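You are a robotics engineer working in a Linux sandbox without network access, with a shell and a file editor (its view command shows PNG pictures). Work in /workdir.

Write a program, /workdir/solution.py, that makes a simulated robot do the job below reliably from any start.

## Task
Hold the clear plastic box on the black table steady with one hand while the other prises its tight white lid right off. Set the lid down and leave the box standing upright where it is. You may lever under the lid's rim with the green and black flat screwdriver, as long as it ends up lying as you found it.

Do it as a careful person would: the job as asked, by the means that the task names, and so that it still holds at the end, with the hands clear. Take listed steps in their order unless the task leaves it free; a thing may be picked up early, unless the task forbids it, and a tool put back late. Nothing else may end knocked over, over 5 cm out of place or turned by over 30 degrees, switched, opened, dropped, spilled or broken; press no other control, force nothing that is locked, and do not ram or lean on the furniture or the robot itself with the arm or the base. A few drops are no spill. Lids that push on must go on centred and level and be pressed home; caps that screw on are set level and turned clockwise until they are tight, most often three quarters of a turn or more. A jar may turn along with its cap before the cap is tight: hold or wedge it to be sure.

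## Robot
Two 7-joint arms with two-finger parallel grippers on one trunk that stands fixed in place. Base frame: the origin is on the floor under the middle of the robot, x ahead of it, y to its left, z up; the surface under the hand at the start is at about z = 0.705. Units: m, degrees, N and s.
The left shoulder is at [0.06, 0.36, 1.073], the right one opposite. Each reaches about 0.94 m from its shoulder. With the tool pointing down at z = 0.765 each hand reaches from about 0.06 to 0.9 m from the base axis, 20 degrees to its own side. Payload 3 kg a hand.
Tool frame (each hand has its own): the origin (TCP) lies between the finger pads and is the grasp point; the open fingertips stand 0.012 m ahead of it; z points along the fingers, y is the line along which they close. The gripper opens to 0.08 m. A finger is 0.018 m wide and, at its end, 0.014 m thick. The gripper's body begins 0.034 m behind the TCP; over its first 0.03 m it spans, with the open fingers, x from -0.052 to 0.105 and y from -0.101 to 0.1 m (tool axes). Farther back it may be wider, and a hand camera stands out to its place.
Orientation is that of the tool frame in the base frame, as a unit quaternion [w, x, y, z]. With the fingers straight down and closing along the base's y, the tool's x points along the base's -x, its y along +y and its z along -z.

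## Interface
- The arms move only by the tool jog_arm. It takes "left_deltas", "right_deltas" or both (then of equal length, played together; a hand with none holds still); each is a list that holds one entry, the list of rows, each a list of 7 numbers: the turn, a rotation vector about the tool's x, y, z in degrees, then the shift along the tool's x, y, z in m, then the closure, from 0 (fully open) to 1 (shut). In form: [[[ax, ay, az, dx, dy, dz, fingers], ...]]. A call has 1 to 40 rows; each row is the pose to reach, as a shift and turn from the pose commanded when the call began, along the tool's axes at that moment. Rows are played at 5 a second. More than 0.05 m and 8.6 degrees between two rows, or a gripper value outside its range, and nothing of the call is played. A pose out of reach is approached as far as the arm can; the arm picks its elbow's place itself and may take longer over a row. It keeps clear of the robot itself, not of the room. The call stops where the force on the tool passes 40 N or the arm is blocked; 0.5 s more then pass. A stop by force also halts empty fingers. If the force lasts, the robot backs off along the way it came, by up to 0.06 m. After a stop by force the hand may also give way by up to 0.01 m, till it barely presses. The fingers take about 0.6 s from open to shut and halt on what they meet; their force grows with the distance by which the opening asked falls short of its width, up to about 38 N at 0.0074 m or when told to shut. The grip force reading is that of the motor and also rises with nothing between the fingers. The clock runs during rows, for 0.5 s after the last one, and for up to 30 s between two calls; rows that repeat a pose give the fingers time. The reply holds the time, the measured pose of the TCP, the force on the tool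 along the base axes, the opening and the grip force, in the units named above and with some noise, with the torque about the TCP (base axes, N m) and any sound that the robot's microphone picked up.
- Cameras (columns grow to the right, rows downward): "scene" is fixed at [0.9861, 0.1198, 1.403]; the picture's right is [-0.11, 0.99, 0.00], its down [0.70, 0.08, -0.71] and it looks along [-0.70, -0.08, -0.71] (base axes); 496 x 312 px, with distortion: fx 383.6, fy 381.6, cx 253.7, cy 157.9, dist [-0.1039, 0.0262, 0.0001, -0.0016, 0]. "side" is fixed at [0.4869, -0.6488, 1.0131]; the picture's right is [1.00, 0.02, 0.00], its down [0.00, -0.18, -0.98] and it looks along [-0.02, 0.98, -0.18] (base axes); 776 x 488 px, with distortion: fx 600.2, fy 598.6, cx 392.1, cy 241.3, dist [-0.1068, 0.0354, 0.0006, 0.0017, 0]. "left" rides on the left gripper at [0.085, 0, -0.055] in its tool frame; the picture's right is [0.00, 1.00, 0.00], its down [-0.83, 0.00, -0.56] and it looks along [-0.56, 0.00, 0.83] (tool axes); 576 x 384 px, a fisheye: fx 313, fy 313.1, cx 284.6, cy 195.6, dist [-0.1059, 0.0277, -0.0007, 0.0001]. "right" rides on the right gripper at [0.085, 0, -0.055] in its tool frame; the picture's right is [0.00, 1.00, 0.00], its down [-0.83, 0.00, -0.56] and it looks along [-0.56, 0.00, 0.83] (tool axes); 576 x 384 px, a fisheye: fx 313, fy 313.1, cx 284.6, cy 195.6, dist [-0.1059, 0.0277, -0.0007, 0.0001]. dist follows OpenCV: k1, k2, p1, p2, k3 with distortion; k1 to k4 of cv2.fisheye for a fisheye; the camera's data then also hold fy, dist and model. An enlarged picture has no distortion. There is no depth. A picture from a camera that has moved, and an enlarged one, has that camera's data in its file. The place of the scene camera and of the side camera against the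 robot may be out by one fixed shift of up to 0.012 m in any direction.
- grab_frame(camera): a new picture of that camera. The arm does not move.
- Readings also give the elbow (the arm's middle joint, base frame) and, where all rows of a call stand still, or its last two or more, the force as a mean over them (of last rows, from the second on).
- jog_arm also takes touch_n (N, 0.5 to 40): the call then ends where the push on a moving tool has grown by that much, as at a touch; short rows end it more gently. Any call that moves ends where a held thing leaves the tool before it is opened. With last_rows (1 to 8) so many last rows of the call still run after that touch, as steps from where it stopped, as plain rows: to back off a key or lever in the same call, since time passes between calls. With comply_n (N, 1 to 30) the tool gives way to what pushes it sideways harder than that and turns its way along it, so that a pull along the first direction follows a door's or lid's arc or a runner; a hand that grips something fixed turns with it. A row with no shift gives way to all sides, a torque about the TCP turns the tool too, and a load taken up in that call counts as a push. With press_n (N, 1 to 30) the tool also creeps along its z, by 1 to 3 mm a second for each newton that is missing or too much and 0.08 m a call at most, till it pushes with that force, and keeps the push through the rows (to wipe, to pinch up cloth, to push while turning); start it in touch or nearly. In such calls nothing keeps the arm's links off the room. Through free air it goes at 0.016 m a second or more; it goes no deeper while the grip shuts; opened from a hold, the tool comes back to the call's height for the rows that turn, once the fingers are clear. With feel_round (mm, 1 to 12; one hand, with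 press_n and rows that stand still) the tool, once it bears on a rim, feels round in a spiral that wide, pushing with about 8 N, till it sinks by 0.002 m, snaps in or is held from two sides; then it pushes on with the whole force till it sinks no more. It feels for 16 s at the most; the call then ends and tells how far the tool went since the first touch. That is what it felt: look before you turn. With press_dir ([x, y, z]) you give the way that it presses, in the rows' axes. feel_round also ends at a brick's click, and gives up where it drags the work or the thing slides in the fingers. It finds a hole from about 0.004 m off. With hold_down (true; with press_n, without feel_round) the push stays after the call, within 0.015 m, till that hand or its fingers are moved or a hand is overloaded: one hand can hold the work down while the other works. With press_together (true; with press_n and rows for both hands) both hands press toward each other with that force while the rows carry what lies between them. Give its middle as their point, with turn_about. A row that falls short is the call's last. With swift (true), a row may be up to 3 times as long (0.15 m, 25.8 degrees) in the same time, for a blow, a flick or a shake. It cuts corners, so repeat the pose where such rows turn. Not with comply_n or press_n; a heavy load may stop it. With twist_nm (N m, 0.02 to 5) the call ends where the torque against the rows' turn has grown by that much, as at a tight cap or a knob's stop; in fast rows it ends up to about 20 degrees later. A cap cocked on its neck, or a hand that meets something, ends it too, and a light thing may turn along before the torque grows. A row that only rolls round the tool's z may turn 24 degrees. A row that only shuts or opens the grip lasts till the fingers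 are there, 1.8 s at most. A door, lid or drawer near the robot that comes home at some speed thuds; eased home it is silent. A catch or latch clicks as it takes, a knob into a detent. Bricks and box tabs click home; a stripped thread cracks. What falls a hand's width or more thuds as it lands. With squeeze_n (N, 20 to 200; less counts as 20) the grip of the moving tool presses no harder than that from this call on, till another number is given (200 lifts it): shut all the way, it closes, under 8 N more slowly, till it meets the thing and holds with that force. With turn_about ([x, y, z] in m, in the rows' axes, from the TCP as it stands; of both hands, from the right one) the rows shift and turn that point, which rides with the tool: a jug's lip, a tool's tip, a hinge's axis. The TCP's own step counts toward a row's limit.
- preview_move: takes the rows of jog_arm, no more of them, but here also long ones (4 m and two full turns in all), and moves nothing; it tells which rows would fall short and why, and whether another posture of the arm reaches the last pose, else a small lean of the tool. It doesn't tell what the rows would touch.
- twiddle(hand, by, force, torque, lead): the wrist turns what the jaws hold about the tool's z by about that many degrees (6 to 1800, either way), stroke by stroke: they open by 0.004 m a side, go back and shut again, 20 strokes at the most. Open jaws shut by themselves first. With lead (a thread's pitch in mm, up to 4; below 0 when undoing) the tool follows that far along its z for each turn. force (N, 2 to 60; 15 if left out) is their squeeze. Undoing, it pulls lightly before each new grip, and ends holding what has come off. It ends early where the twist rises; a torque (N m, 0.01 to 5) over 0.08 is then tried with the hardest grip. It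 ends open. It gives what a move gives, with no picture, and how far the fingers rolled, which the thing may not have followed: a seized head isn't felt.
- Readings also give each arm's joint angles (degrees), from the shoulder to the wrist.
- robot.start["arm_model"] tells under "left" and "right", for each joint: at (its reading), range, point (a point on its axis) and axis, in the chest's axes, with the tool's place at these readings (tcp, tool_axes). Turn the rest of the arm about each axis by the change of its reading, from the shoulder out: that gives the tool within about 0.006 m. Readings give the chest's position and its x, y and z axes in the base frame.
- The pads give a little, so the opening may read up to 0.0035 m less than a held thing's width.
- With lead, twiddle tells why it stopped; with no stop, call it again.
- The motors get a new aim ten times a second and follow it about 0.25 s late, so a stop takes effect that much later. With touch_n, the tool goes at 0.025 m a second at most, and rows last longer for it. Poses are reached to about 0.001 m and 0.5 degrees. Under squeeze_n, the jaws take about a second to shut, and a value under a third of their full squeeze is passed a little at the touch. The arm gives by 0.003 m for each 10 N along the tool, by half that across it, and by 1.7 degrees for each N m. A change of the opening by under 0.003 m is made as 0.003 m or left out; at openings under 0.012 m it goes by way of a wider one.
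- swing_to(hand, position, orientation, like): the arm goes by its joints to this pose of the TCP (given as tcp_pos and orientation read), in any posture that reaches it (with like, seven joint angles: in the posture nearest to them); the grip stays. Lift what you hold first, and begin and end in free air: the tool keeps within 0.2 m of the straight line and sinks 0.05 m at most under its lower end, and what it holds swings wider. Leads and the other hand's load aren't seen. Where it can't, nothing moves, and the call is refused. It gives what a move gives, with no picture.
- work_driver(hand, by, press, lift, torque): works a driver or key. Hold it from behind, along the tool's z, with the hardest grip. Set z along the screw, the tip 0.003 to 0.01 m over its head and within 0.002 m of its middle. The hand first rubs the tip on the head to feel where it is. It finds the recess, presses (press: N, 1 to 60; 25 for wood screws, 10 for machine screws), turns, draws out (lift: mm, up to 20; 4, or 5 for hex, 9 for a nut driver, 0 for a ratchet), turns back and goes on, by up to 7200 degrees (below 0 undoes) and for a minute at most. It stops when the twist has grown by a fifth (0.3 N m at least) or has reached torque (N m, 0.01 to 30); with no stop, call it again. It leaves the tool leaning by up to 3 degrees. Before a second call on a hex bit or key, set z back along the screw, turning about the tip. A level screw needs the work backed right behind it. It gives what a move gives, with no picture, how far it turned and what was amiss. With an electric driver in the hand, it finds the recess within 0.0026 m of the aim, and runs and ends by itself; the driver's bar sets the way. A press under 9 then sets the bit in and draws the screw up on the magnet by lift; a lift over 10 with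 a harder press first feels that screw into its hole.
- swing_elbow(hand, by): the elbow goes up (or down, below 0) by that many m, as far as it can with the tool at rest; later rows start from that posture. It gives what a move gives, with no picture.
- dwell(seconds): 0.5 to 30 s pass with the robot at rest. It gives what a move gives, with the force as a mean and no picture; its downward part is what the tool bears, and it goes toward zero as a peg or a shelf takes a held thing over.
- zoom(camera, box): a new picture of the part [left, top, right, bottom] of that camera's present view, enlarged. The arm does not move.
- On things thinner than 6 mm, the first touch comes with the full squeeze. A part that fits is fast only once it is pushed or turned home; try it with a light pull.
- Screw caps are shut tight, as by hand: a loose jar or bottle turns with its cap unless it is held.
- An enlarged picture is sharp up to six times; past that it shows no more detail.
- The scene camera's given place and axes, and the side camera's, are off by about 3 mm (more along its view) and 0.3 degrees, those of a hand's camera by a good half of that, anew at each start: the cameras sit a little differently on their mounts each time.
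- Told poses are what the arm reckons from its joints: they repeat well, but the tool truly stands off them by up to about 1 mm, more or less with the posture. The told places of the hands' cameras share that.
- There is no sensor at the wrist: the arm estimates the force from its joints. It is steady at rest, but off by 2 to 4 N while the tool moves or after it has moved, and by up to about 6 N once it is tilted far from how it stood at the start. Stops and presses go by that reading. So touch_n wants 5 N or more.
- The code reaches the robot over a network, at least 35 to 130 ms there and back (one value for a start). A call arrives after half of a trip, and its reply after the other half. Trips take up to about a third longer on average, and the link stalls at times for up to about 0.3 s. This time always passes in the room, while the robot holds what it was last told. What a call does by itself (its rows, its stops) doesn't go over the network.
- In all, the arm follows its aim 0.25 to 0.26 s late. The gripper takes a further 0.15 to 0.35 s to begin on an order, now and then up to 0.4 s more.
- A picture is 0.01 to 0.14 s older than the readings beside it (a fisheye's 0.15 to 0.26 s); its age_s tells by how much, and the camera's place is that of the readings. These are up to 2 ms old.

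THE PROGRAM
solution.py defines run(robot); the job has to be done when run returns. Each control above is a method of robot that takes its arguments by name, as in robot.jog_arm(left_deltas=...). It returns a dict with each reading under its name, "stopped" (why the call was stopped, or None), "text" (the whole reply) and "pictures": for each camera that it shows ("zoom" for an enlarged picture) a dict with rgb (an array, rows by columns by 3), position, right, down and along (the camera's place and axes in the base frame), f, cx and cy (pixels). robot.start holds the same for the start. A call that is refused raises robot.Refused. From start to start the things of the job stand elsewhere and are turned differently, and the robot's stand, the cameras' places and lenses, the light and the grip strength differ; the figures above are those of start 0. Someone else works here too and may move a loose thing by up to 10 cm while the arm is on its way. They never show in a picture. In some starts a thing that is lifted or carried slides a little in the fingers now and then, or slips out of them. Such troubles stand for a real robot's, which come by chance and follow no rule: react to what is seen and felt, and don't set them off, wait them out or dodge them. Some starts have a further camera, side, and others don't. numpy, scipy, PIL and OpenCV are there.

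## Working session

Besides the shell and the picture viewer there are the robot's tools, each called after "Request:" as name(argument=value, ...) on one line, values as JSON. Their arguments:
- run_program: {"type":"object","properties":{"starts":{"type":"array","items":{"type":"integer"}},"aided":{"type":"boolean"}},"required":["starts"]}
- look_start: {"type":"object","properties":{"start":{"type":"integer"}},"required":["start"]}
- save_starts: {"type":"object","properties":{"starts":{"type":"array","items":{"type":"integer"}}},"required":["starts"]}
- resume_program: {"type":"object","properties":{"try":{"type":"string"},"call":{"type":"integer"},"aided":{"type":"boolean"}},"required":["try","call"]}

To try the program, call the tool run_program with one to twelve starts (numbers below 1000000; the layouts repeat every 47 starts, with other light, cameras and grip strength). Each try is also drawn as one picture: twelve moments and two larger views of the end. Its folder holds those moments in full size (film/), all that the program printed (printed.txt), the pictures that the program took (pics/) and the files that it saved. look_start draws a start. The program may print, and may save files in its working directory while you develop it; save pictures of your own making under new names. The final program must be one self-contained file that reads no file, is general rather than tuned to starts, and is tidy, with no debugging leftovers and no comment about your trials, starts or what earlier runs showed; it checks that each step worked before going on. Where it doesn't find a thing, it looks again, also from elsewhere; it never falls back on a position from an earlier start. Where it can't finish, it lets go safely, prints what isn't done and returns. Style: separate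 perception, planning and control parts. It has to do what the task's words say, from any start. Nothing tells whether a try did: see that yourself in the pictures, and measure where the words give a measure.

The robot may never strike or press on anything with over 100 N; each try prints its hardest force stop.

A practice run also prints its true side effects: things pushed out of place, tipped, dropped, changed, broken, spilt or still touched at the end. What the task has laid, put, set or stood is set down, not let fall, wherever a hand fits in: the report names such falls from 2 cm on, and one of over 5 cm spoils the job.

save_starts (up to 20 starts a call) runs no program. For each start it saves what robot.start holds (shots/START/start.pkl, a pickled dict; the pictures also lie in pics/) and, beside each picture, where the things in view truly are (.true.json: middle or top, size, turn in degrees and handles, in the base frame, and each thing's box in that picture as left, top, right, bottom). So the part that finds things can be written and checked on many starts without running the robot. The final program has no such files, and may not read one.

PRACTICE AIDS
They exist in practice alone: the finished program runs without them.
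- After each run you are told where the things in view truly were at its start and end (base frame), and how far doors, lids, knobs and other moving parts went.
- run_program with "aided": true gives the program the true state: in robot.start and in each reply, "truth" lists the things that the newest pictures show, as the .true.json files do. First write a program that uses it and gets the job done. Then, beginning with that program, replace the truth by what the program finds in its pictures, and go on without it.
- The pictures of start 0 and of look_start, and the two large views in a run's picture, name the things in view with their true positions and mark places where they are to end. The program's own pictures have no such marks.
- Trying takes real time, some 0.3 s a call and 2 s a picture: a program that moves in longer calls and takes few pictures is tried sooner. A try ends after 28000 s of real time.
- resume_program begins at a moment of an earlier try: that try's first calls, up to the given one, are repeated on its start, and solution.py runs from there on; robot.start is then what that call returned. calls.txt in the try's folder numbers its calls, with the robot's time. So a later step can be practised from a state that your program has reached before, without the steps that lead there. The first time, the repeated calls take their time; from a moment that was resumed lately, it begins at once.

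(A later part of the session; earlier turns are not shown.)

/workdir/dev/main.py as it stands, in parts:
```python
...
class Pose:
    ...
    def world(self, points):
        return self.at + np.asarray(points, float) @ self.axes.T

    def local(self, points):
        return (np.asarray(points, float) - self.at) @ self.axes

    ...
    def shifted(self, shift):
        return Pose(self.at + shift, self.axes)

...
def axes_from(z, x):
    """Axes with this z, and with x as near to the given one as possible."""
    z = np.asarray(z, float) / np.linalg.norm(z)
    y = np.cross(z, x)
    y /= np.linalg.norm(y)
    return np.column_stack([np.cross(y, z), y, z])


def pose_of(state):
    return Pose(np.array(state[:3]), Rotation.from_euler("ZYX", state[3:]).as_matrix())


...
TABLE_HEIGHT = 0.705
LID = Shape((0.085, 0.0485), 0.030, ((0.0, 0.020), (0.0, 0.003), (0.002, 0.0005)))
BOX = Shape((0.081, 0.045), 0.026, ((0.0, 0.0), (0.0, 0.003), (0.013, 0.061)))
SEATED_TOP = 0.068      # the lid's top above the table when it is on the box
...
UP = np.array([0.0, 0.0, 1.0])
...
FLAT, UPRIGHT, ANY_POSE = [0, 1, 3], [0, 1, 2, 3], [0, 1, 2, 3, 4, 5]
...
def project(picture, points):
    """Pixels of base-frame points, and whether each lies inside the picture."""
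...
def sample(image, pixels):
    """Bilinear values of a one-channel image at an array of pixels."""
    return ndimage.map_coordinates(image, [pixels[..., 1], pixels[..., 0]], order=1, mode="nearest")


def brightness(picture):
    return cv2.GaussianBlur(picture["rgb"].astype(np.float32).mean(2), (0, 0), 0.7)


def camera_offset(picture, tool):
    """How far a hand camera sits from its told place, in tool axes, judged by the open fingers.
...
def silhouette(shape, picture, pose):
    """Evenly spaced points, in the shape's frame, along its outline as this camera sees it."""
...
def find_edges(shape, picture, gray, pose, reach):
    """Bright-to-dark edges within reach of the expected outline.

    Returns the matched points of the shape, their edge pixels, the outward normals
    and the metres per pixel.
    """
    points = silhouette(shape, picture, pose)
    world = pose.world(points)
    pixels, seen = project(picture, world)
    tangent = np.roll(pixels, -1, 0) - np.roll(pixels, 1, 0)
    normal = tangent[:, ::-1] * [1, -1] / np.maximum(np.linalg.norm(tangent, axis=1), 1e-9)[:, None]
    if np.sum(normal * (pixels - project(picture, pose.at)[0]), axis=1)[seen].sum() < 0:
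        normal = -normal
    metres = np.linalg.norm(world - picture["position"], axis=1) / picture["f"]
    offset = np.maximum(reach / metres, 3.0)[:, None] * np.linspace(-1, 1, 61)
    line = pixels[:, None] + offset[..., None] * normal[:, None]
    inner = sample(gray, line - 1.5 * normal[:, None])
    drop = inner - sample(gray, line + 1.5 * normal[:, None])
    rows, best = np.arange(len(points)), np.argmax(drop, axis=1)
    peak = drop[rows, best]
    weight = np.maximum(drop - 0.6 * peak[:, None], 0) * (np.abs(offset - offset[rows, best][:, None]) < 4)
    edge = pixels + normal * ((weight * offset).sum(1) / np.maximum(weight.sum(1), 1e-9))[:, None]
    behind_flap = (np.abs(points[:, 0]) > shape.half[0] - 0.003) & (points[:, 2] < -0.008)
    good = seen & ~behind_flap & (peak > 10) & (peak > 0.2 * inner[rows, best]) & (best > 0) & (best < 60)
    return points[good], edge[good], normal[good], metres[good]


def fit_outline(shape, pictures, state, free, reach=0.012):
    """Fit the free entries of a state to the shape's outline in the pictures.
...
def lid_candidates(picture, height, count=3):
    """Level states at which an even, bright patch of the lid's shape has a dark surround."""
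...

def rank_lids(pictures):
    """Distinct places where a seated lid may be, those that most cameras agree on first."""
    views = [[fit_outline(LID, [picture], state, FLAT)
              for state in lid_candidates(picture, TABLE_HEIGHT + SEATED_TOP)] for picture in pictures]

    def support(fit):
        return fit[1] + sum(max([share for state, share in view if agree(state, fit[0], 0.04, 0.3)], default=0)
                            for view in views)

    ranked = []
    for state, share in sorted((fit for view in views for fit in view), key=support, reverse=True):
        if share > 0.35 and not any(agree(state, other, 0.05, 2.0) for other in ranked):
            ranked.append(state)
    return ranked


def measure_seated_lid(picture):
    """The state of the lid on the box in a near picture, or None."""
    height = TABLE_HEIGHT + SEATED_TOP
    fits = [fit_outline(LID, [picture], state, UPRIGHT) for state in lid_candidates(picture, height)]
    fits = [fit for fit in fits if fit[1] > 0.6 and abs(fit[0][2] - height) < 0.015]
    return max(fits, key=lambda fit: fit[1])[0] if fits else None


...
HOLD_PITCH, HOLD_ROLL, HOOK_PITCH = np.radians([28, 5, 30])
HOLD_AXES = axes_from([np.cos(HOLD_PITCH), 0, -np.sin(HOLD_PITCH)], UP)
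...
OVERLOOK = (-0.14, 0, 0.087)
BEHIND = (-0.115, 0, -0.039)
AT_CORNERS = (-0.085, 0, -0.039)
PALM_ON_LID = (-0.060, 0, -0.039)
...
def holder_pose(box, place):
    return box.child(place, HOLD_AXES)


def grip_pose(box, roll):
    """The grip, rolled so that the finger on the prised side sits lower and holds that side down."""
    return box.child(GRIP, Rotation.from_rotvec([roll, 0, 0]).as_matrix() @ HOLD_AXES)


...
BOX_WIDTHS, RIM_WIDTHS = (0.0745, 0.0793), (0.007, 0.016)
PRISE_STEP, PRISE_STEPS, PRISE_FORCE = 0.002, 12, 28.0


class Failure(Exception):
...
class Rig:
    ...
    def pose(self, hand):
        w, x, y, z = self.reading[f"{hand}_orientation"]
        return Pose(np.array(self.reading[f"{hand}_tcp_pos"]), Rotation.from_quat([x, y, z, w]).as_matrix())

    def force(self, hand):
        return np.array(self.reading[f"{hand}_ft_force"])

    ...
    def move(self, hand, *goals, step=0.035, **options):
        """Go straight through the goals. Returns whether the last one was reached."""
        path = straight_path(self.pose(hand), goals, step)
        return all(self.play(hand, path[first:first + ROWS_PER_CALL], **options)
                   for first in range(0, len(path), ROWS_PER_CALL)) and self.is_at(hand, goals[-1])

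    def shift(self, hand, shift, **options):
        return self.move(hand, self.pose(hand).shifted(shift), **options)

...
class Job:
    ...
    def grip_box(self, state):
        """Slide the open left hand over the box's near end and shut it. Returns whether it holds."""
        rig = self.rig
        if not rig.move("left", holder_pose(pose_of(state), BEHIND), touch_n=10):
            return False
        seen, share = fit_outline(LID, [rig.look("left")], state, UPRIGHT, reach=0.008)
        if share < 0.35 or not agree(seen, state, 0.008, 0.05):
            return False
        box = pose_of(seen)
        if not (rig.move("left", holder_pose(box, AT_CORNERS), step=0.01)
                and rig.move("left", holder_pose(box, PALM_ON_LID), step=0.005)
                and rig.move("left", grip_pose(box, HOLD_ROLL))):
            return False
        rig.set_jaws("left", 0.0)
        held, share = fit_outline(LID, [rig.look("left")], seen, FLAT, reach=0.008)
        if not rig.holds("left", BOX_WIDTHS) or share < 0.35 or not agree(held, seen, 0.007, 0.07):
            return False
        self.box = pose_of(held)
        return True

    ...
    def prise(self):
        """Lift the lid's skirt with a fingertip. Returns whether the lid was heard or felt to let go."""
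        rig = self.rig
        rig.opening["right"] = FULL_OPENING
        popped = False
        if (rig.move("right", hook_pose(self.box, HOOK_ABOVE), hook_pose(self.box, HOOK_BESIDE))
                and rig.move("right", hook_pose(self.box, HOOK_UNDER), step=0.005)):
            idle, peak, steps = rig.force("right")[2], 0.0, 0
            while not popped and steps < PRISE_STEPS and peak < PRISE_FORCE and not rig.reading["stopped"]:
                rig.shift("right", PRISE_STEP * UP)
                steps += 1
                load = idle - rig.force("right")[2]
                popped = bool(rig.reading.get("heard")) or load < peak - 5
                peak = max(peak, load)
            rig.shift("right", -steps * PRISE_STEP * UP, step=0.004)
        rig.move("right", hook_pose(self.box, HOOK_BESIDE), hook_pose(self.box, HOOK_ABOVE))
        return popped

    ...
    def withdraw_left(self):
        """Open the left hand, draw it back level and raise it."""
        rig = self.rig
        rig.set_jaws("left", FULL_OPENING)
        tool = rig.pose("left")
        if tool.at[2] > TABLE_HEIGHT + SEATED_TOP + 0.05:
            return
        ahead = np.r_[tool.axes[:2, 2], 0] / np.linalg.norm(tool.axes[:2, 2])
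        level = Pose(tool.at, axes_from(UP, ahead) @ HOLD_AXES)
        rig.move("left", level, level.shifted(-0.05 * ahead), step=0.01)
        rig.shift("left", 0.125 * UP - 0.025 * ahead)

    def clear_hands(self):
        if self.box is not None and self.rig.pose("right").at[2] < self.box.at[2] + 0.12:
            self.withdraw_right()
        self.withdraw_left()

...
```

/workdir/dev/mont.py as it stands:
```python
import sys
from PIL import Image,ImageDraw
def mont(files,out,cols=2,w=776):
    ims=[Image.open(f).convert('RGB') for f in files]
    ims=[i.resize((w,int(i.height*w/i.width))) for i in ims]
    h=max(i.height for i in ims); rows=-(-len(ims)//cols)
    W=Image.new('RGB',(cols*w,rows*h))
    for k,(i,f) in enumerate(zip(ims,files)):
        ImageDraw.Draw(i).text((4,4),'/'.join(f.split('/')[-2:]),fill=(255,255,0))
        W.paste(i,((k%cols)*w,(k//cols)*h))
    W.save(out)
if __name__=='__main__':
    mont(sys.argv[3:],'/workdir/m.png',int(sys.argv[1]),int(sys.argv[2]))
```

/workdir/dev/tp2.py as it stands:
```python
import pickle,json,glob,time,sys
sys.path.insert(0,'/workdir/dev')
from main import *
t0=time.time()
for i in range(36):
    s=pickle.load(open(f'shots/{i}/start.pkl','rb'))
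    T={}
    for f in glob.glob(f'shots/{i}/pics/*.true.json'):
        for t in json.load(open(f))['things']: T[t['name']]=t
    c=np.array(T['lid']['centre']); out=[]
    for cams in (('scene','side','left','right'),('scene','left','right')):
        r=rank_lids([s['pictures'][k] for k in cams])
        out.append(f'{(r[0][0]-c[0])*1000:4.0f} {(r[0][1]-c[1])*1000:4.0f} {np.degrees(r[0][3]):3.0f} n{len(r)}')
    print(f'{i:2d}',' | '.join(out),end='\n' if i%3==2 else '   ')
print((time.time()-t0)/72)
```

```bash
cd /workdir; cat runs/013_start13/log.txt; grep -h -e fit -e cam -e clutter runs/013_start{1,2}/log.txt
```

```text
  1 overlook   jog_ 581.8 255.0 1003.3 F 0 -0 0 w80.0 | 616.6 -294.3 1008.6 F -0 1 -0 w80.0   lidd[630, -12, 735]y-180t0 lid[630, -12, 764]y-180t0
  2 overlook   swin 487.8 -11.2 860.4 F 4 0 -1 w80.0 | 616.5 -294.2 1008.6 F -1 0 -1 w80.0   J 76 24 -28 132 -113 38 -22 lidd[630, -12, 735]y-180t0 lid[630, -12, 764]y-180t0
  3 overlook   grab  lidd[630, -12, 735]y-180t0 lid[630, -12, 764]y-180t0
      cam -2.6 0.8 -0.9
      fit 630.7 -12.1 775.3 -0.0 0.0 0.0 q0.86
      fit 837.6 389.2 785.9 -89.7 0.0 0.0 q0.64
      clutter 0.000 0.000 0.019 0.000 0.000 0.000
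      -> overlook 630.7 -12.1 775.3 -0.0 0.0 0.0
  4 grip_box   jog_ 515.0 -11.9 736.1 F 4 0 -2 w80.0 | 616.6 -294.1 1008.6 F -1 -0 -0 w80.0   lidd[630, -12, 735]y-180t0 lid[630, -12, 764]y-180t0
  5 grip_box   grab  lidd[630, -12, 735]y-180t0 lid[630, -12, 764]y-180t0
      fit 630.1 -12.2 773.7 0.0 0.0 0.0 q0.49
  6 grip_box   jog_ 546.2 -12.7 734.5 F 4 1 -1 w80.0 | 616.5 -294.2 1008.6 F -1 0 -0 w80.0   lidd[630, -12, 735]y-180t0 lid[630, -12, 764]y-180t0
  7 grip_box   jog_ 569.6 -11.7 734.7 F 2 2 -1 w80.0 | 616.5 -294.2 1008.6 F -1 0 -0 w80.0   lidd[631, -12, 735]y180t0 lid[631, -12, 764]y180t0
  8 grip_box   jog_ 569.2 -11.3 735.3 F 3 2 -1 w80.0 | 616.6 -294.1 1008.6 F -1 0 -1 w80.0   lidd[631, -12, 735]y180t0 lid[631, -12, 764]y180t0
  9 grip_box   jog_ 568.4 -11.9 735.1 F 3 1 -1 w77.6 | 616.6 -294.2 1008.6 F -1 0 -1 w80.0   lidd[631, -12, 735]y-180t0 lid[631, -12, 764]y-180t0
 10 grip_box   grab  lidd[631, -12, 735]y-180t0 lid[631, -12, 764]y-180t0
      fit 631.2 -12.7 773.7 0.2 0.0 0.0 q0.66
      -> grip_box True
 11 remove_lid swin 568.5 -11.9 735.1 F 3 1 -1 w77.5 | 641.0 -55.8 871.6 F -1 -0 -0 w80.0   J -9 42 42 101 -35 51 -131 lidd[631, -12, 735]y-180t0 lid[631, -12, 764]y-180t0
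 12 prise      jog_ 568.4 -11.7 735.1 F 3 2 -0 w77.5 | 592.9 -64.5 790.7 F -1 1 0 w80.0   lidd[631, -12, 735]y-180t0 lid[631, -12, 764]y-180t0
 13 prise      jog_ 568.4 -11.7 735.1 F 4 1 -1 w77.5 | 594.1 -46.9 789.9 F -1 0 -1 w80.0   lidd[631, -12, 735]y-180t0 lid[631, -12, 764]y-180t0
 14 prise      jog_ 568.4 -11.5 735.1 F 4 2 -0 w77.5 | 593.6 -46.7 792.1 F -1 1 -1 w80.0   lidd[631, -12, 735]y-180t0 lid[631, -12, 764]y-180t0
 15 prise      jog_ 568.4 -11.6 735.1 F 3 2 -1 w77.5 | 593.7 -47.0 794.1 F -1 1 -1 w80.0   lidd[631, -12, 735]y-180t0 lid[631, -12, 764]y-180t0
 16 prise      jog_ 568.5 -11.8 735.8 F 3 1 1 w77.5 | 593.5 -46.9 795.3 F -1 1 -4 w80.0   lidd[631, -12, 736]y-180t0 lid[631, -12, 765]y-180t0
 17 prise      jog_ 568.5 -11.8 736.9 F 3 2 4 w77.5 | 593.5 -46.9 796.8 F -0 0 -7 w80.0   lidd[631, -12, 737]y-180t1 lid[631, -12, 766]y-180t1
 18 prise      jog_ 568.5 -11.8 737.8 F 3 2 6 w77.5 | 593.7 -46.6 798.1 F 0 -0 -10 w80.0   lidd[631, -12, 738]y-180t1 lid[631, -12, 768]y-180t1
 19 prise      jog_ 568.9 -11.9 738.8 F 3 2 8 w77.5 | 593.8 -46.5 799.6 F 1 -0 -12 w80.0   lidd[631, -12, 740]y-180t1 lid[631, -11, 769]y-180t1
 20 prise      jog_ 568.2 -12.1 736.9 F 3 1 4 w77.6 | 594.0 -46.1 802.7 F 0 0 -8 w80.0 pop  lidd[631, -13, 738]y-180t1 lid[630, -12, 771]y180t3
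 21 prise      jog_ 568.3 -11.5 735.0 F 3 -0 -2 w77.6 | 593.8 -46.5 790.2 F -1 1 0 w80.0   lidd[631, -12, 736]y-180t0 lid[630, -12, 766]y180t0
 22 prise      jog_ 568.4 -11.7 735.0 F 4 0 -2 w77.6 | 631.5 -83.8 831.3 F -1 2 -0 w80.0   lidd[631, -12, 736]y-180t0 lid[630, -12, 766]y180t0
      -> prise True
 23 pinch      jog_ 568.4 -11.3 735.0 F 4 0 -3 w77.6 | 641.2 -55.0 790.5 F 0 1 -0 w28.1   lidd[631, -12, 736]y-180t0 lid[631, -11, 766]y180t0
 24 pinch      jog_ 568.5 -11.6 734.8 F 4 -0 -2 w77.6 | 641.8 -55.1 782.8 F -0 1 0 w28.1  stopped in row 14 (right hand): the force on the tool changed by as much as was asked; the lidd[631, -12, 735]y-180t0 lid[631, -12, 766]y-180t0
 25 pinch      jog_ 568.3 -11.9 734.8 F 3 -1 -2 w77.5 | 641.4 -55.2 782.9 F 0 2 -0 w10.8   lidd[631, -12, 735]y-180t0 lid[631, -13, 766]y180t0
      -> pinch True
 26 carry      jog_ 568.7 -11.2 735.0 F 4 -0 -3 w77.5 | 640.9 -55.8 797.4 F -0 0 -2 w10.8   lidd[631, -12, 736]y-180t1 lid[630, -13, 780]y180t0
 27 carry      jog_ 568.5 -11.6 734.9 F 4 -0 -3 w77.5 | 652.9 -194.5 750.2 F -2 0 -1 w10.8   lidd[631, -12, 735]y-180t0 lid[642, -152, 733]y180t0
 28 carry      jog_ 568.5 -11.6 734.8 F 4 0 -4 w77.5 | 652.8 -194.9 740.5 F -2 1 -1 w10.8  stopped in row 13 (right hand): the force on the tool changed by as much as was asked; the lidd[631, -12, 735]y-180t0 lid[642, -153, 723]y180t0
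      -> carry True
 29 withdraw_r jog_ 568.5 -11.6 734.8 F 4 -0 -3 w77.5 | 652.8 -194.9 740.5 F -1 1 -1 w27.8   lidd[631, -12, 735]y-180t0 lid[642, -152, 723]y180t0
 30 withdraw_r jog_ 568.5 -11.5 734.8 F 4 0 -3 w77.5 | 653.7 -195.6 913.0 F -1 0 -0 w27.8   lidd[631, -12, 735]y-180t0 lid[642, -152, 723]y180t0
 31 withdraw_r jog_ 568.5 -11.6 734.8 F 4 0 -3 w77.5 | 653.5 -195.3 913.3 F -1 0 -0 w80.0   lidd[631, -12, 735]y-180t0 lid[642, -152, 723]y180t0
 32 withdraw_l jog_ 568.5 -11.6 734.9 F 4 0 -3 w80.0 | 653.5 -195.3 913.4 F -1 0 -0 w80.0   lidd[631, -12, 735]y-180t0 lid[642, -152, 723]y180t0
 33 withdraw_l jog_ 518.2 -13.9 734.6 F 4 1 -3 w80.0 | 653.5 -195.3 913.3 F -1 0 -0 w80.0   lidd[631, -12, 735]y180t0 lid[642, -152, 723]y180t0
 34 withdraw_l jog_ 493.2 -14.9 859.4 F 3 2 -3 w80.0 | 653.6 -195.4 913.2 F -1 0 -0 w80.0   lidd[631, -12, 735]y180t0 lid[642, -152, 723]y180t0
 35 check_resu grab  lidd[631, -12, 735]y180t0 lid[642, -152, 723]y180t0
      fit 631.8 -11.4 766.7 0.1 0.0 0.0 q0.90
      fit 644.9 -155.5 734.3 4.9 0.0 0.0 q0.50
      cam -1.6 2.1 -1.5
      fit 579.4 22.1 774.3 0.1 0.0 0.0 q0.86
      fit 788.0 425.9 782.2 -88.7 0.0 0.0 q0.64
      clutter 0.000 0.000 0.018 0.000 0.000 0.000
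      fit 579.0 21.6 774.1 -0.1 0.0 0.0 q0.49
      fit 581.3 21.7 774.1 -0.6 0.0 0.0 q0.66
      fit 579.4 22.6 767.1 -0.7 0.0 0.0 q0.91
      fit 592.9 -116.7 733.3 0.5 0.0 0.0 q0.88
      cam 0.0 2.4 1.2
      fit 627.9 41.7 773.0 0.1 0.0 0.0 q0.86
      fit 834.9 444.5 784.4 -89.6 0.0 0.0 q0.64
      clutter 0.000 0.000 0.008 0.000 0.000 0.000
      fit 628.5 41.9 772.7 0.1 0.0 0.0 q0.50
      fit 630.1 42.3 772.7 -0.9 0.0 0.0 q0.67
      fit 628.8 43.4 765.7 -1.4 0.0 0.0 q0.79
      fit 639.1 -95.6 732.0 0.2 0.0 0.0 q0.88
```

View /workdir/runs/013_start13/film.png

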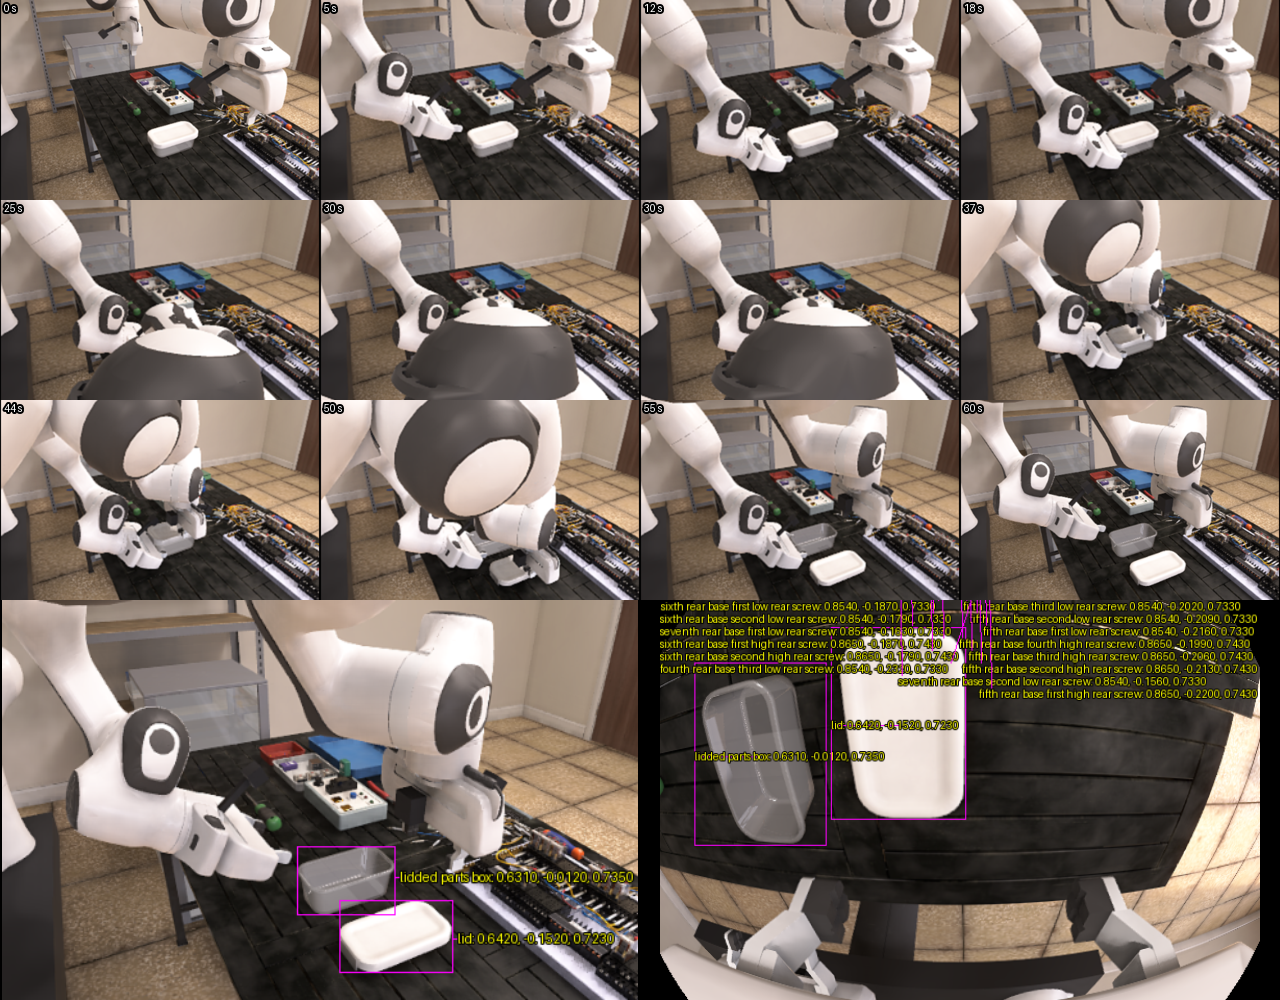

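```bash
cd /workdir; python3 dev/mont.py 2 800 runs/013_start13/pics/0*_left.png; ls runs/013_start13/pics; python3 dev/mont.py 2 864 $(ls runs/013_start13/pics/*_left.png | sed -n '2p;$p')
```

```text
000_left.json
000_left.png
000_right.json
000_right.png
000_scene.json
000_scene.png
000_side.json
000_side.png
004_left.json
004_left.png
007_left.json
007_left.png
013_left.json
013_left.png
044_left.json
044_left.png
```

View /workdir/m.png

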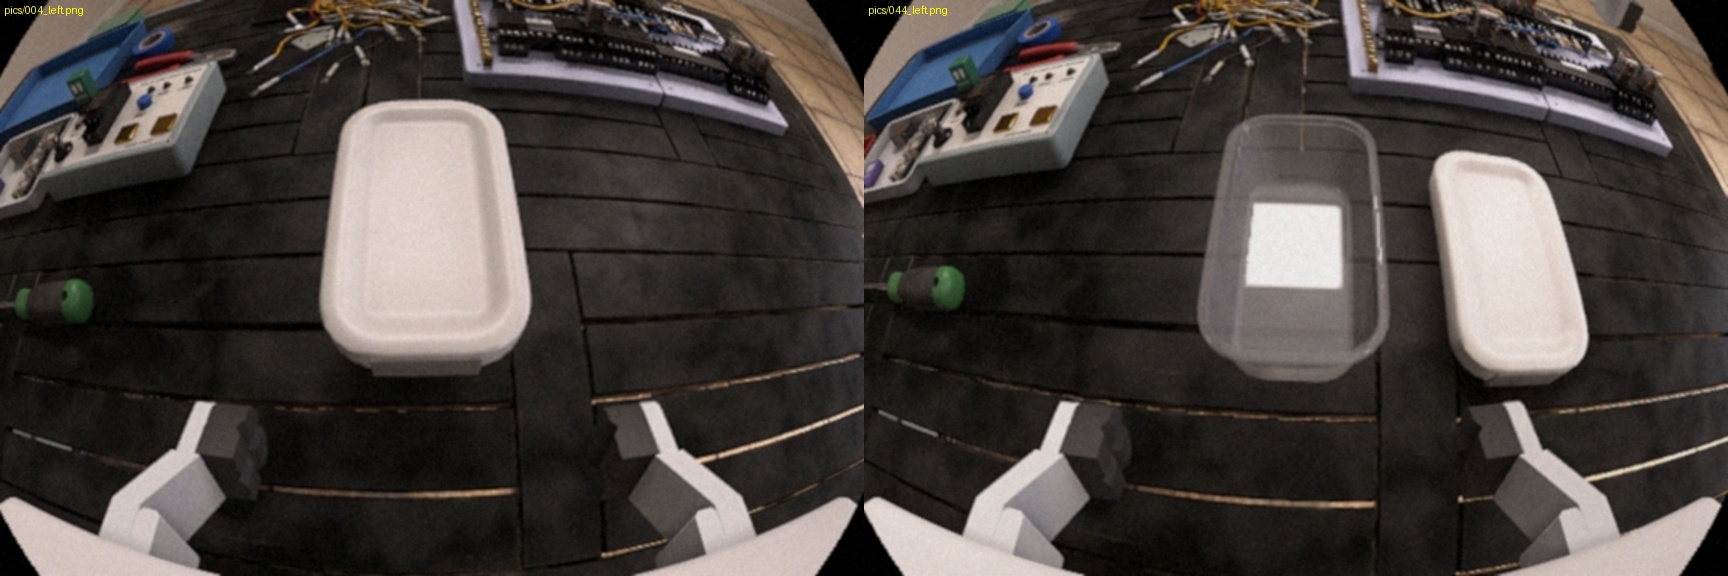

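```bash
cd /workdir; cat > dev/util.py <<'EOF'
import json,sys,glob
sys.path.insert(0,'/workdir/dev')
import main
from main import *
from PIL import Image
np.set_printoptions(precision=2,suppress=True,linewidth=170)
def load(f):
    p=json.load(open(f.replace('.png','.json'))); p={k:(np.array(v) if isinstance(v,list) else v) for k,v in p.items()}
    p['rgb']=np.array(Image.open(f).convert('RGB')); return p
def draw(p,shape,st,reach=0.004,k=3):
    im=cv2.resize(p['rgb'],None,fx=k,fy=k,interpolation=cv2.INTER_CUBIC); P=pose_of(st)
    for u in project(p,P.world(silhouette(shape,p,P)))[0]: cv2.circle(im,tuple(int(a) for a in u*k+k//2),1,(255,0,0),-1)
    for u in find_edges(shape,p,brightness(p),P,reach)[1]: cv2.circle(im,tuple(int(a) for a in u*k+k//2),2,(0,255,0),-1)
    return im
def fs(st): return np.r_[st[:3]*1000,np.degrees(st[3:])]
EOF
python3 - <<'EOF'
exec(open('dev/util.py').read())
p=load('runs/013_start13/pics/044_left.png'); p['position']=p['position']+HOLD_AXES@np.array([-2.6,0.8,-0.9])/1000
s0=np.array([0.643,-0.152,0.7327,0,0,0])
st,q=fit_outline(LID,[p],s0,FLAT); print(fs(st),q)
cv2.imwrite('m.png',np.hstack([draw(p,LID,s0,0.012)[250:850,1050:1550],draw(p,LID,st)[250:850,1050:1550]])[...,::-1])
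EOF
```

```text
[ 646.65 -156.16  732.7     4.72    0.      0.  ] 0.5357142857142857
```

View /workdir/m.png

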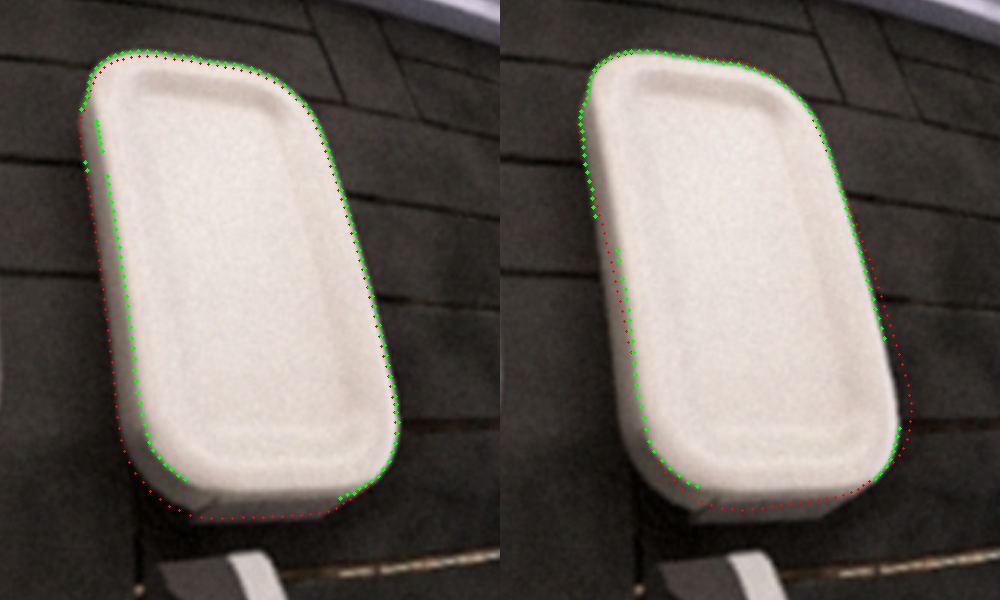

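```bash
cd /workdir; python3 - <<'EOF'
s=open('dev/main.py').read()
def rep(a,b):
    global s
    assert s.count(a)==1,(s.count(a),a)
    s=s.replace(a,b)
rep('''    inner = sample(gray, line - 1.5 * normal[:, None])
    drop = inner - sample(gray, line + 1.5 * normal[:, None])
    rows, best = np.arange(len(points)), np.argmax(drop, axis=1)
    peak = drop[rows, best]
    weight = np.maximum(drop - 0.6 * peak[:, None], 0) * (np.abs(offset - offset[rows, best][:, None]) < 4)
''','''    inner, outer = sample(gray, line - 1.5 * normal[:, None]), sample(gray, line + 1.5 * normal[:, None])
    # Only the step down to the table's own level counts, not shading on the thing itself.
    ground, white = np.median(outer[:, -1]), np.percentile(inner, 90)
    limits = ground, ground + 0.3 * max(white - ground, 30)
    step = np.clip(inner, *limits) - np.clip(outer, *limits)
    best = np.argmax(step, axis=1)
    drop = (inner - outer) * (np.abs(offset - np.take_along_axis(offset, best[:, None], 1)) < 2.5)
    weight = np.maximum(drop - 0.6 * drop.max(1, keepdims=True), 0)
''')
rep('''    behind_flap = (np.abs(points[:, 0]) > shape.half[0] - 0.003) & (points[:, 2] < -0.008)
    good = seen & ~behind_flap & (peak > 10) & (peak > 0.2 * inner[rows, best]) & (best > 0) & (best < 60)
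''','''    good = (step.max(1) > 0.25 * (limits[1] - ground)) & (drop.max(1) > 10) & (best > 0) & (best < 60)
''')
rep('''    metres = np.linalg.norm(world - picture["position"], axis=1) / picture["f"]
''','''    seen &= (np.abs(points[:, 0]) < shape.half[0] - 0.003) | (points[:, 2] > -0.008)     # not at the end flaps
    points, pixels, normal = points[seen], pixels[seen], normal[seen]
    metres = np.linalg.norm(world[seen] - picture["position"], axis=1) / picture["f"]
    if not seen.any():
        return points, pixels, normal, metres
''')
rep('''def rank_lids(pictures):''','''def is_plain(picture, state):
    """Whether the top at this state is evenly bright, as the lid's is."""
    x, y = np.meshgrid(np.linspace(-0.06, 0.06, 25), np.linspace(-0.03, 0.03, 13))
    values = sample(brightness(picture), project(picture, pose_of(state).world(np.dstack([x, y, 0 * x])))[0])
    return np.percentile(values, 8) > 0.7 * np.percentile(values, 92)


def rank_lids(pictures):''')
rep('''    fits = [fit for fit in fits if fit[1] > 0.6 and abs(fit[0][2] - height) < 0.015]
''','''    fits = [(state, share) for state, share in fits
            if share > 0.6 and abs(state[2] - height) < 0.015 and is_plain(picture, state)]
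''')
# withdraw along the box
rep('''        if not rig.move("left", holder_pose(pose_of(state), BEHIND), touch_n=10):
''','''        self.box = pose_of(state)
        if not rig.move("left", holder_pose(self.box, BEHIND), touch_n=10):
''')
rep('''        box = pose_of(seen)
        if not (rig.move("left", holder_pose(box, AT_CORNERS), step=0.01)
                and rig.move("left", holder_pose(box, PALM_ON_LID), step=0.005)
                and rig.move("left", grip_pose(box, HOLD_ROLL))):
''','''        self.box = pose_of(seen)
        if not (rig.move("left", holder_pose(self.box, AT_CORNERS), step=0.01)
                and rig.move("left", holder_pose(self.box, PALM_ON_LID), step=0.005)
                and rig.move("left", grip_pose(self.box, HOLD_ROLL))):
''')
rep('''        tool = rig.pose("left")
        if tool.at[2] > TABLE_HEIGHT + SEATED_TOP + 0.05:
            return
        ahead = np.r_[tool.axes[:2, 2], 0] / np.linalg.norm(tool.axes[:2, 2])
        level = Pose(tool.at, axes_from(UP, ahead) @ HOLD_AXES)
        rig.move("left", level, level.shifted(-0.05 * ahead), step=0.01)
        rig.shift("left", 0.125 * UP - 0.025 * ahead)
''','''        x, y, z = self.box.local(rig.pose("left").at)
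        if x > BEHIND[0] + 0.005:
            rig.move("left", holder_pose(self.box, (x, y, z)), holder_pose(self.box, (BEHIND[0], y, z)), step=0.01)
        rig.move("left", holder_pose(self.box, OVERLOOK))
''')
rep('''        if self.box is not None and self.rig.pose("right").at[2] < self.box.at[2] + 0.12:
''','''        if self.box is None:
            return
        if self.rig.pose("right").at[2] < self.box.at[2] + 0.12:
''')
rep('''            idle, peak, steps = rig.force("right")[2], 0.0, 0
''','''            rig.shift("left", -HOLD_DOWN * UP)
            idle, peak, steps = rig.force("right")[2], 0.0, 0
''')
rep('''            rig.shift("right", -steps * PRISE_STEP * UP, step=0.004)
''','''            rig.shift("right", -steps * PRISE_STEP * UP, step=0.004)
            rig.shift("left", HOLD_DOWN * UP)
''')
rep('''PRISE_STEP, PRISE_STEPS, PRISE_FORCE = 0.002, 12, 28.0
''','''PRISE_STEP, PRISE_STEPS, PRISE_FORCE = 0.002, 12, 28.0
HOLD_DOWN = 0.003       # offsets the give of the holding arm under the pull on the lid
''')
open('dev/main.py','w').write(s)
EOF
python3 - <<'EOF'
exec(open('dev/util.py').read())
for r,off,c in ((13,[-2.6,0.8,-0.9],(0.63,-0.012)),(1,[-1.6,2.1,-1.5],(0.58,0.022)),(2,[0,2.4,1.2],(0.63,0.041))):
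    P=[load(f) for f in sorted(glob.glob(f'runs/013_start{r}/pics/*_left.png'))[1:]]
    for p in P: p['position']=p['position']+HOLD_AXES@np.array(off)/1000
    s=measure_seated_lid(P[0]); print(r,fs(s),[(round(q,2),is_plain(P[0],t)) for t,q in [fit_outline(LID,[P[0]],t,UPRIGHT) for t in lid_candidates(P[0],0.773)]])
    for p,sh,st,fr in ((P[1],LID,s,UPRIGHT),(P[2],LID,s,FLAT),(P[3],BOX,s-[0,0,0.007,0,0,0],FLAT),(P[3],LID,s+[0.012,-0.14,-0.041,0,0,0],FLAT)):
        t,q=fit_outline(sh,[p],st,fr); print('   ',fs(t),round(q,2))
import pickle
for s in (4,7,9,22,30,13):
    k=pickle.load(open(f'runs/011_start{s}/keep.pkl','rb'))
    o=pickle.load(open(f'shots/{s}/start.pkl','rb')); p=o['pictures']['left']
    q=o['left_orientation']; T=Pose(np.array(o['left_tcp_pos']),Rotation.from_quat([*q[1:],q[0]]).as_matrix())
    off=camera_offset(dict(p,rgb=k['look'][0]['rgb']),T)
    c=[t for t in k['look'][1]['truth'] if t['name']=='lid'][0]['centre']; c=np.array([c[0],c[1],0.773,0,0,0])
    P=[dict(k[n][0],position=k[n][0]['position']+HOLD_AXES@off) for n in('look','low')]
    a=measure_seated_lid(P[0]); b,qq=fit_outline(LID,[P[1]],a,UPRIGHT,0.008)
    print(s,fs(a-c)[:4],fs(b-c)[:4],round(qq,2))
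EOF
python3 dev/tp2.py
```

```text
13 [630.44 -12.2  775.64   0.01   0.     0.  ] [(np.float64(0.86), np.True_), (np.float64(0.41), np.False_), (np.float64(0.63), np.True_)]
    [629.99 -12.26 773.87   0.03   0.     0.  ] 0.49
    [631.64 -13.24 775.64  -1.41   0.     0.  ] 0.47
    [630.27 -11.58 768.64   0.25   0.     0.  ] 0.9
    [ 643.96 -151.84  734.64    0.04    0.      0.  ] 0.87
1 [579.43  22.17 774.42   0.15   0.     0.  ] [(np.float64(0.88), np.True_), (np.float64(0.38), np.False_), (np.float64(0.41), np.False_)]
    [579.05  21.64 774.17  -0.04   0.     0.  ] 0.49
    [581.36  21.69 774.42  -0.53   0.     0.  ] 0.66
    [579.11  22.68 767.42  -0.88   0.     0.  ] 0.92
    [ 592.88 -116.51  733.42    0.48    0.      0.  ] 0.88
2 [627.96  41.65 773.19   0.15   0.     0.  ] [(np.float64(0.86), np.True_), (np.float64(0.38), np.False_), (np.float64(0.39), np.False_)]
    [628.48  41.82 772.74   0.05   0.     0.  ] 0.48
    [630.32  42.16 773.19  -0.83   0.     0.  ] 0.66
    [628.56  43.35 766.19  -1.47   0.     0.  ] 0.81
    [639.19 -95.62 732.19   0.17   0.     0.  ] 0.88
4 [-0.6   1.92  0.84  0.45] [-0.51  0.77  1.25  0.32] 0.51
7 [-1.76  1.84  0.06  0.33] [-1.65  1.35 -0.61  0.2 ] 0.49
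9 [-2.56 -1.25  0.49 -0.2 ] [-1.37 -1.23  1.27 -0.23] 0.51
22 [-1.17  0.68  1.71  0.23] [-0.76  0.13  0.86  0.12] 0.46
30 [-0.63  1.51  0.26  0.22] [-0.84 -0.4   0.51  0.07] 0.51
13 [0.47 0.04 2.37 0.15] [ 0.48 -0.61  1.07 -0.05] 0.47
 0   -0    9  -0 n1 |   -0    9  -0 n1    1   -8   -6   0 n3 |   -8   -6   0 n3    2    0   -3  -0 n6 |    0   -3  -0 n4
 3  -11  -10  -0 n4 |  -11  -10  -0 n4    4    5   10   0 n4 |    5   10   0 n4    5    2   -3  -0 n4 |    2   -3  -0 n4
 6    2   -3  -0 n3 |    2   -3  -0 n3    7    2    6   0 n3 |    2    6   0 n3    8   -0   -6   0 n3 |   -0   -6   0 n3
 9    4   -6   0 n4 |    4   -6   0 n3   10   -1   -1   0 n5 |   -1   -1   0 n4   11   -9   -6  -0 n3 |   -9   -6  -0 n3
12   -1    4   1 n4 |   -1    4   1 n2   13    0   -2   0 n4 |    0   -2   0 n3   14   12   -6   1 n3 |   12   -6   1 n3
15   16  -12   1 n3 |   16  -12   1 n3   16    6   -4  -0 n3 |    6   -4  -0 n3   17   -9    2  -0 n5 |   -9    2  -0 n5
18    1    4   1 n3 |    1    4   1 n1   19    1   -7   0 n4 |    1   -7   0 n3   20   19   -9   0 n5 |   19   -9   0 n4
21   -2   -3  -1 n2 |   -2   -3  -1 n2   22    1   -5   1 n4 |    1   -5   1 n4   23    5    4  -0 n4 |    5    4  -0 n3
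24  -11    7   0 n3 |  -11    7   0 n3   25   -7    4  -0 n5 |   -7    4  -0 n5   26   12    3   0 n4 |   12    3   0 n4
27   -1   -5   1 n3 |   -1   -5   1 n2   28    4   10  -0 n2 |    4   10  -0 n2   29   -8    8   0 n5 |   -8    8   0 n3
30    9    3  -0 n3 |    9    3  -0 n3   31   -3   -4  -0 n3 |   -3   -4  -0 n3   32   -8    4   0 n2 |   -8    4   0 n2
33    7   -3  -0 n2 |    7   -3  -0 n2   34   -7    7  -0 n4 |   -7    7  -0 n4   35   -3   -8   0 n3 |   -3   -8   0 n3
1.0800897942648993
```

```bash
cd /workdir; sed -i 's/held, share = fit_outline(LID, \[rig.look("left")\], seen, FLAT/held, share = fit_outline(LID, [rig.look("left")], seen, UPRIGHT/; s/if share > 0.6 and abs/if share > 0.68 and abs/' dev/main.py; python3 - <<'EOF'
exec(open('dev/util.py').read())
p=load(sorted(glob.glob(f'runs/013_start13/pics/*_left.png'))[1])
for t in lid_candidates(p,0.773): print(fs(t),fs(fit_outline(LID,[p],t,UPRIGHT)[0]))
EOF
cat dev/main.py dev/debug.py > solution.py
```

```text
[634. -12. 773.   0.   0.   0.] [632.45 -11.4  777.51   0.01   0.     0.  ]
[870. 432. 773. -90.   0.   0.] [837.58 376.01 788.71 -89.75   0.     0.  ]
[754. 196. 773.  20.   0.   0.] [720.21 195.78 778.99   0.43   0.     0.  ]
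```

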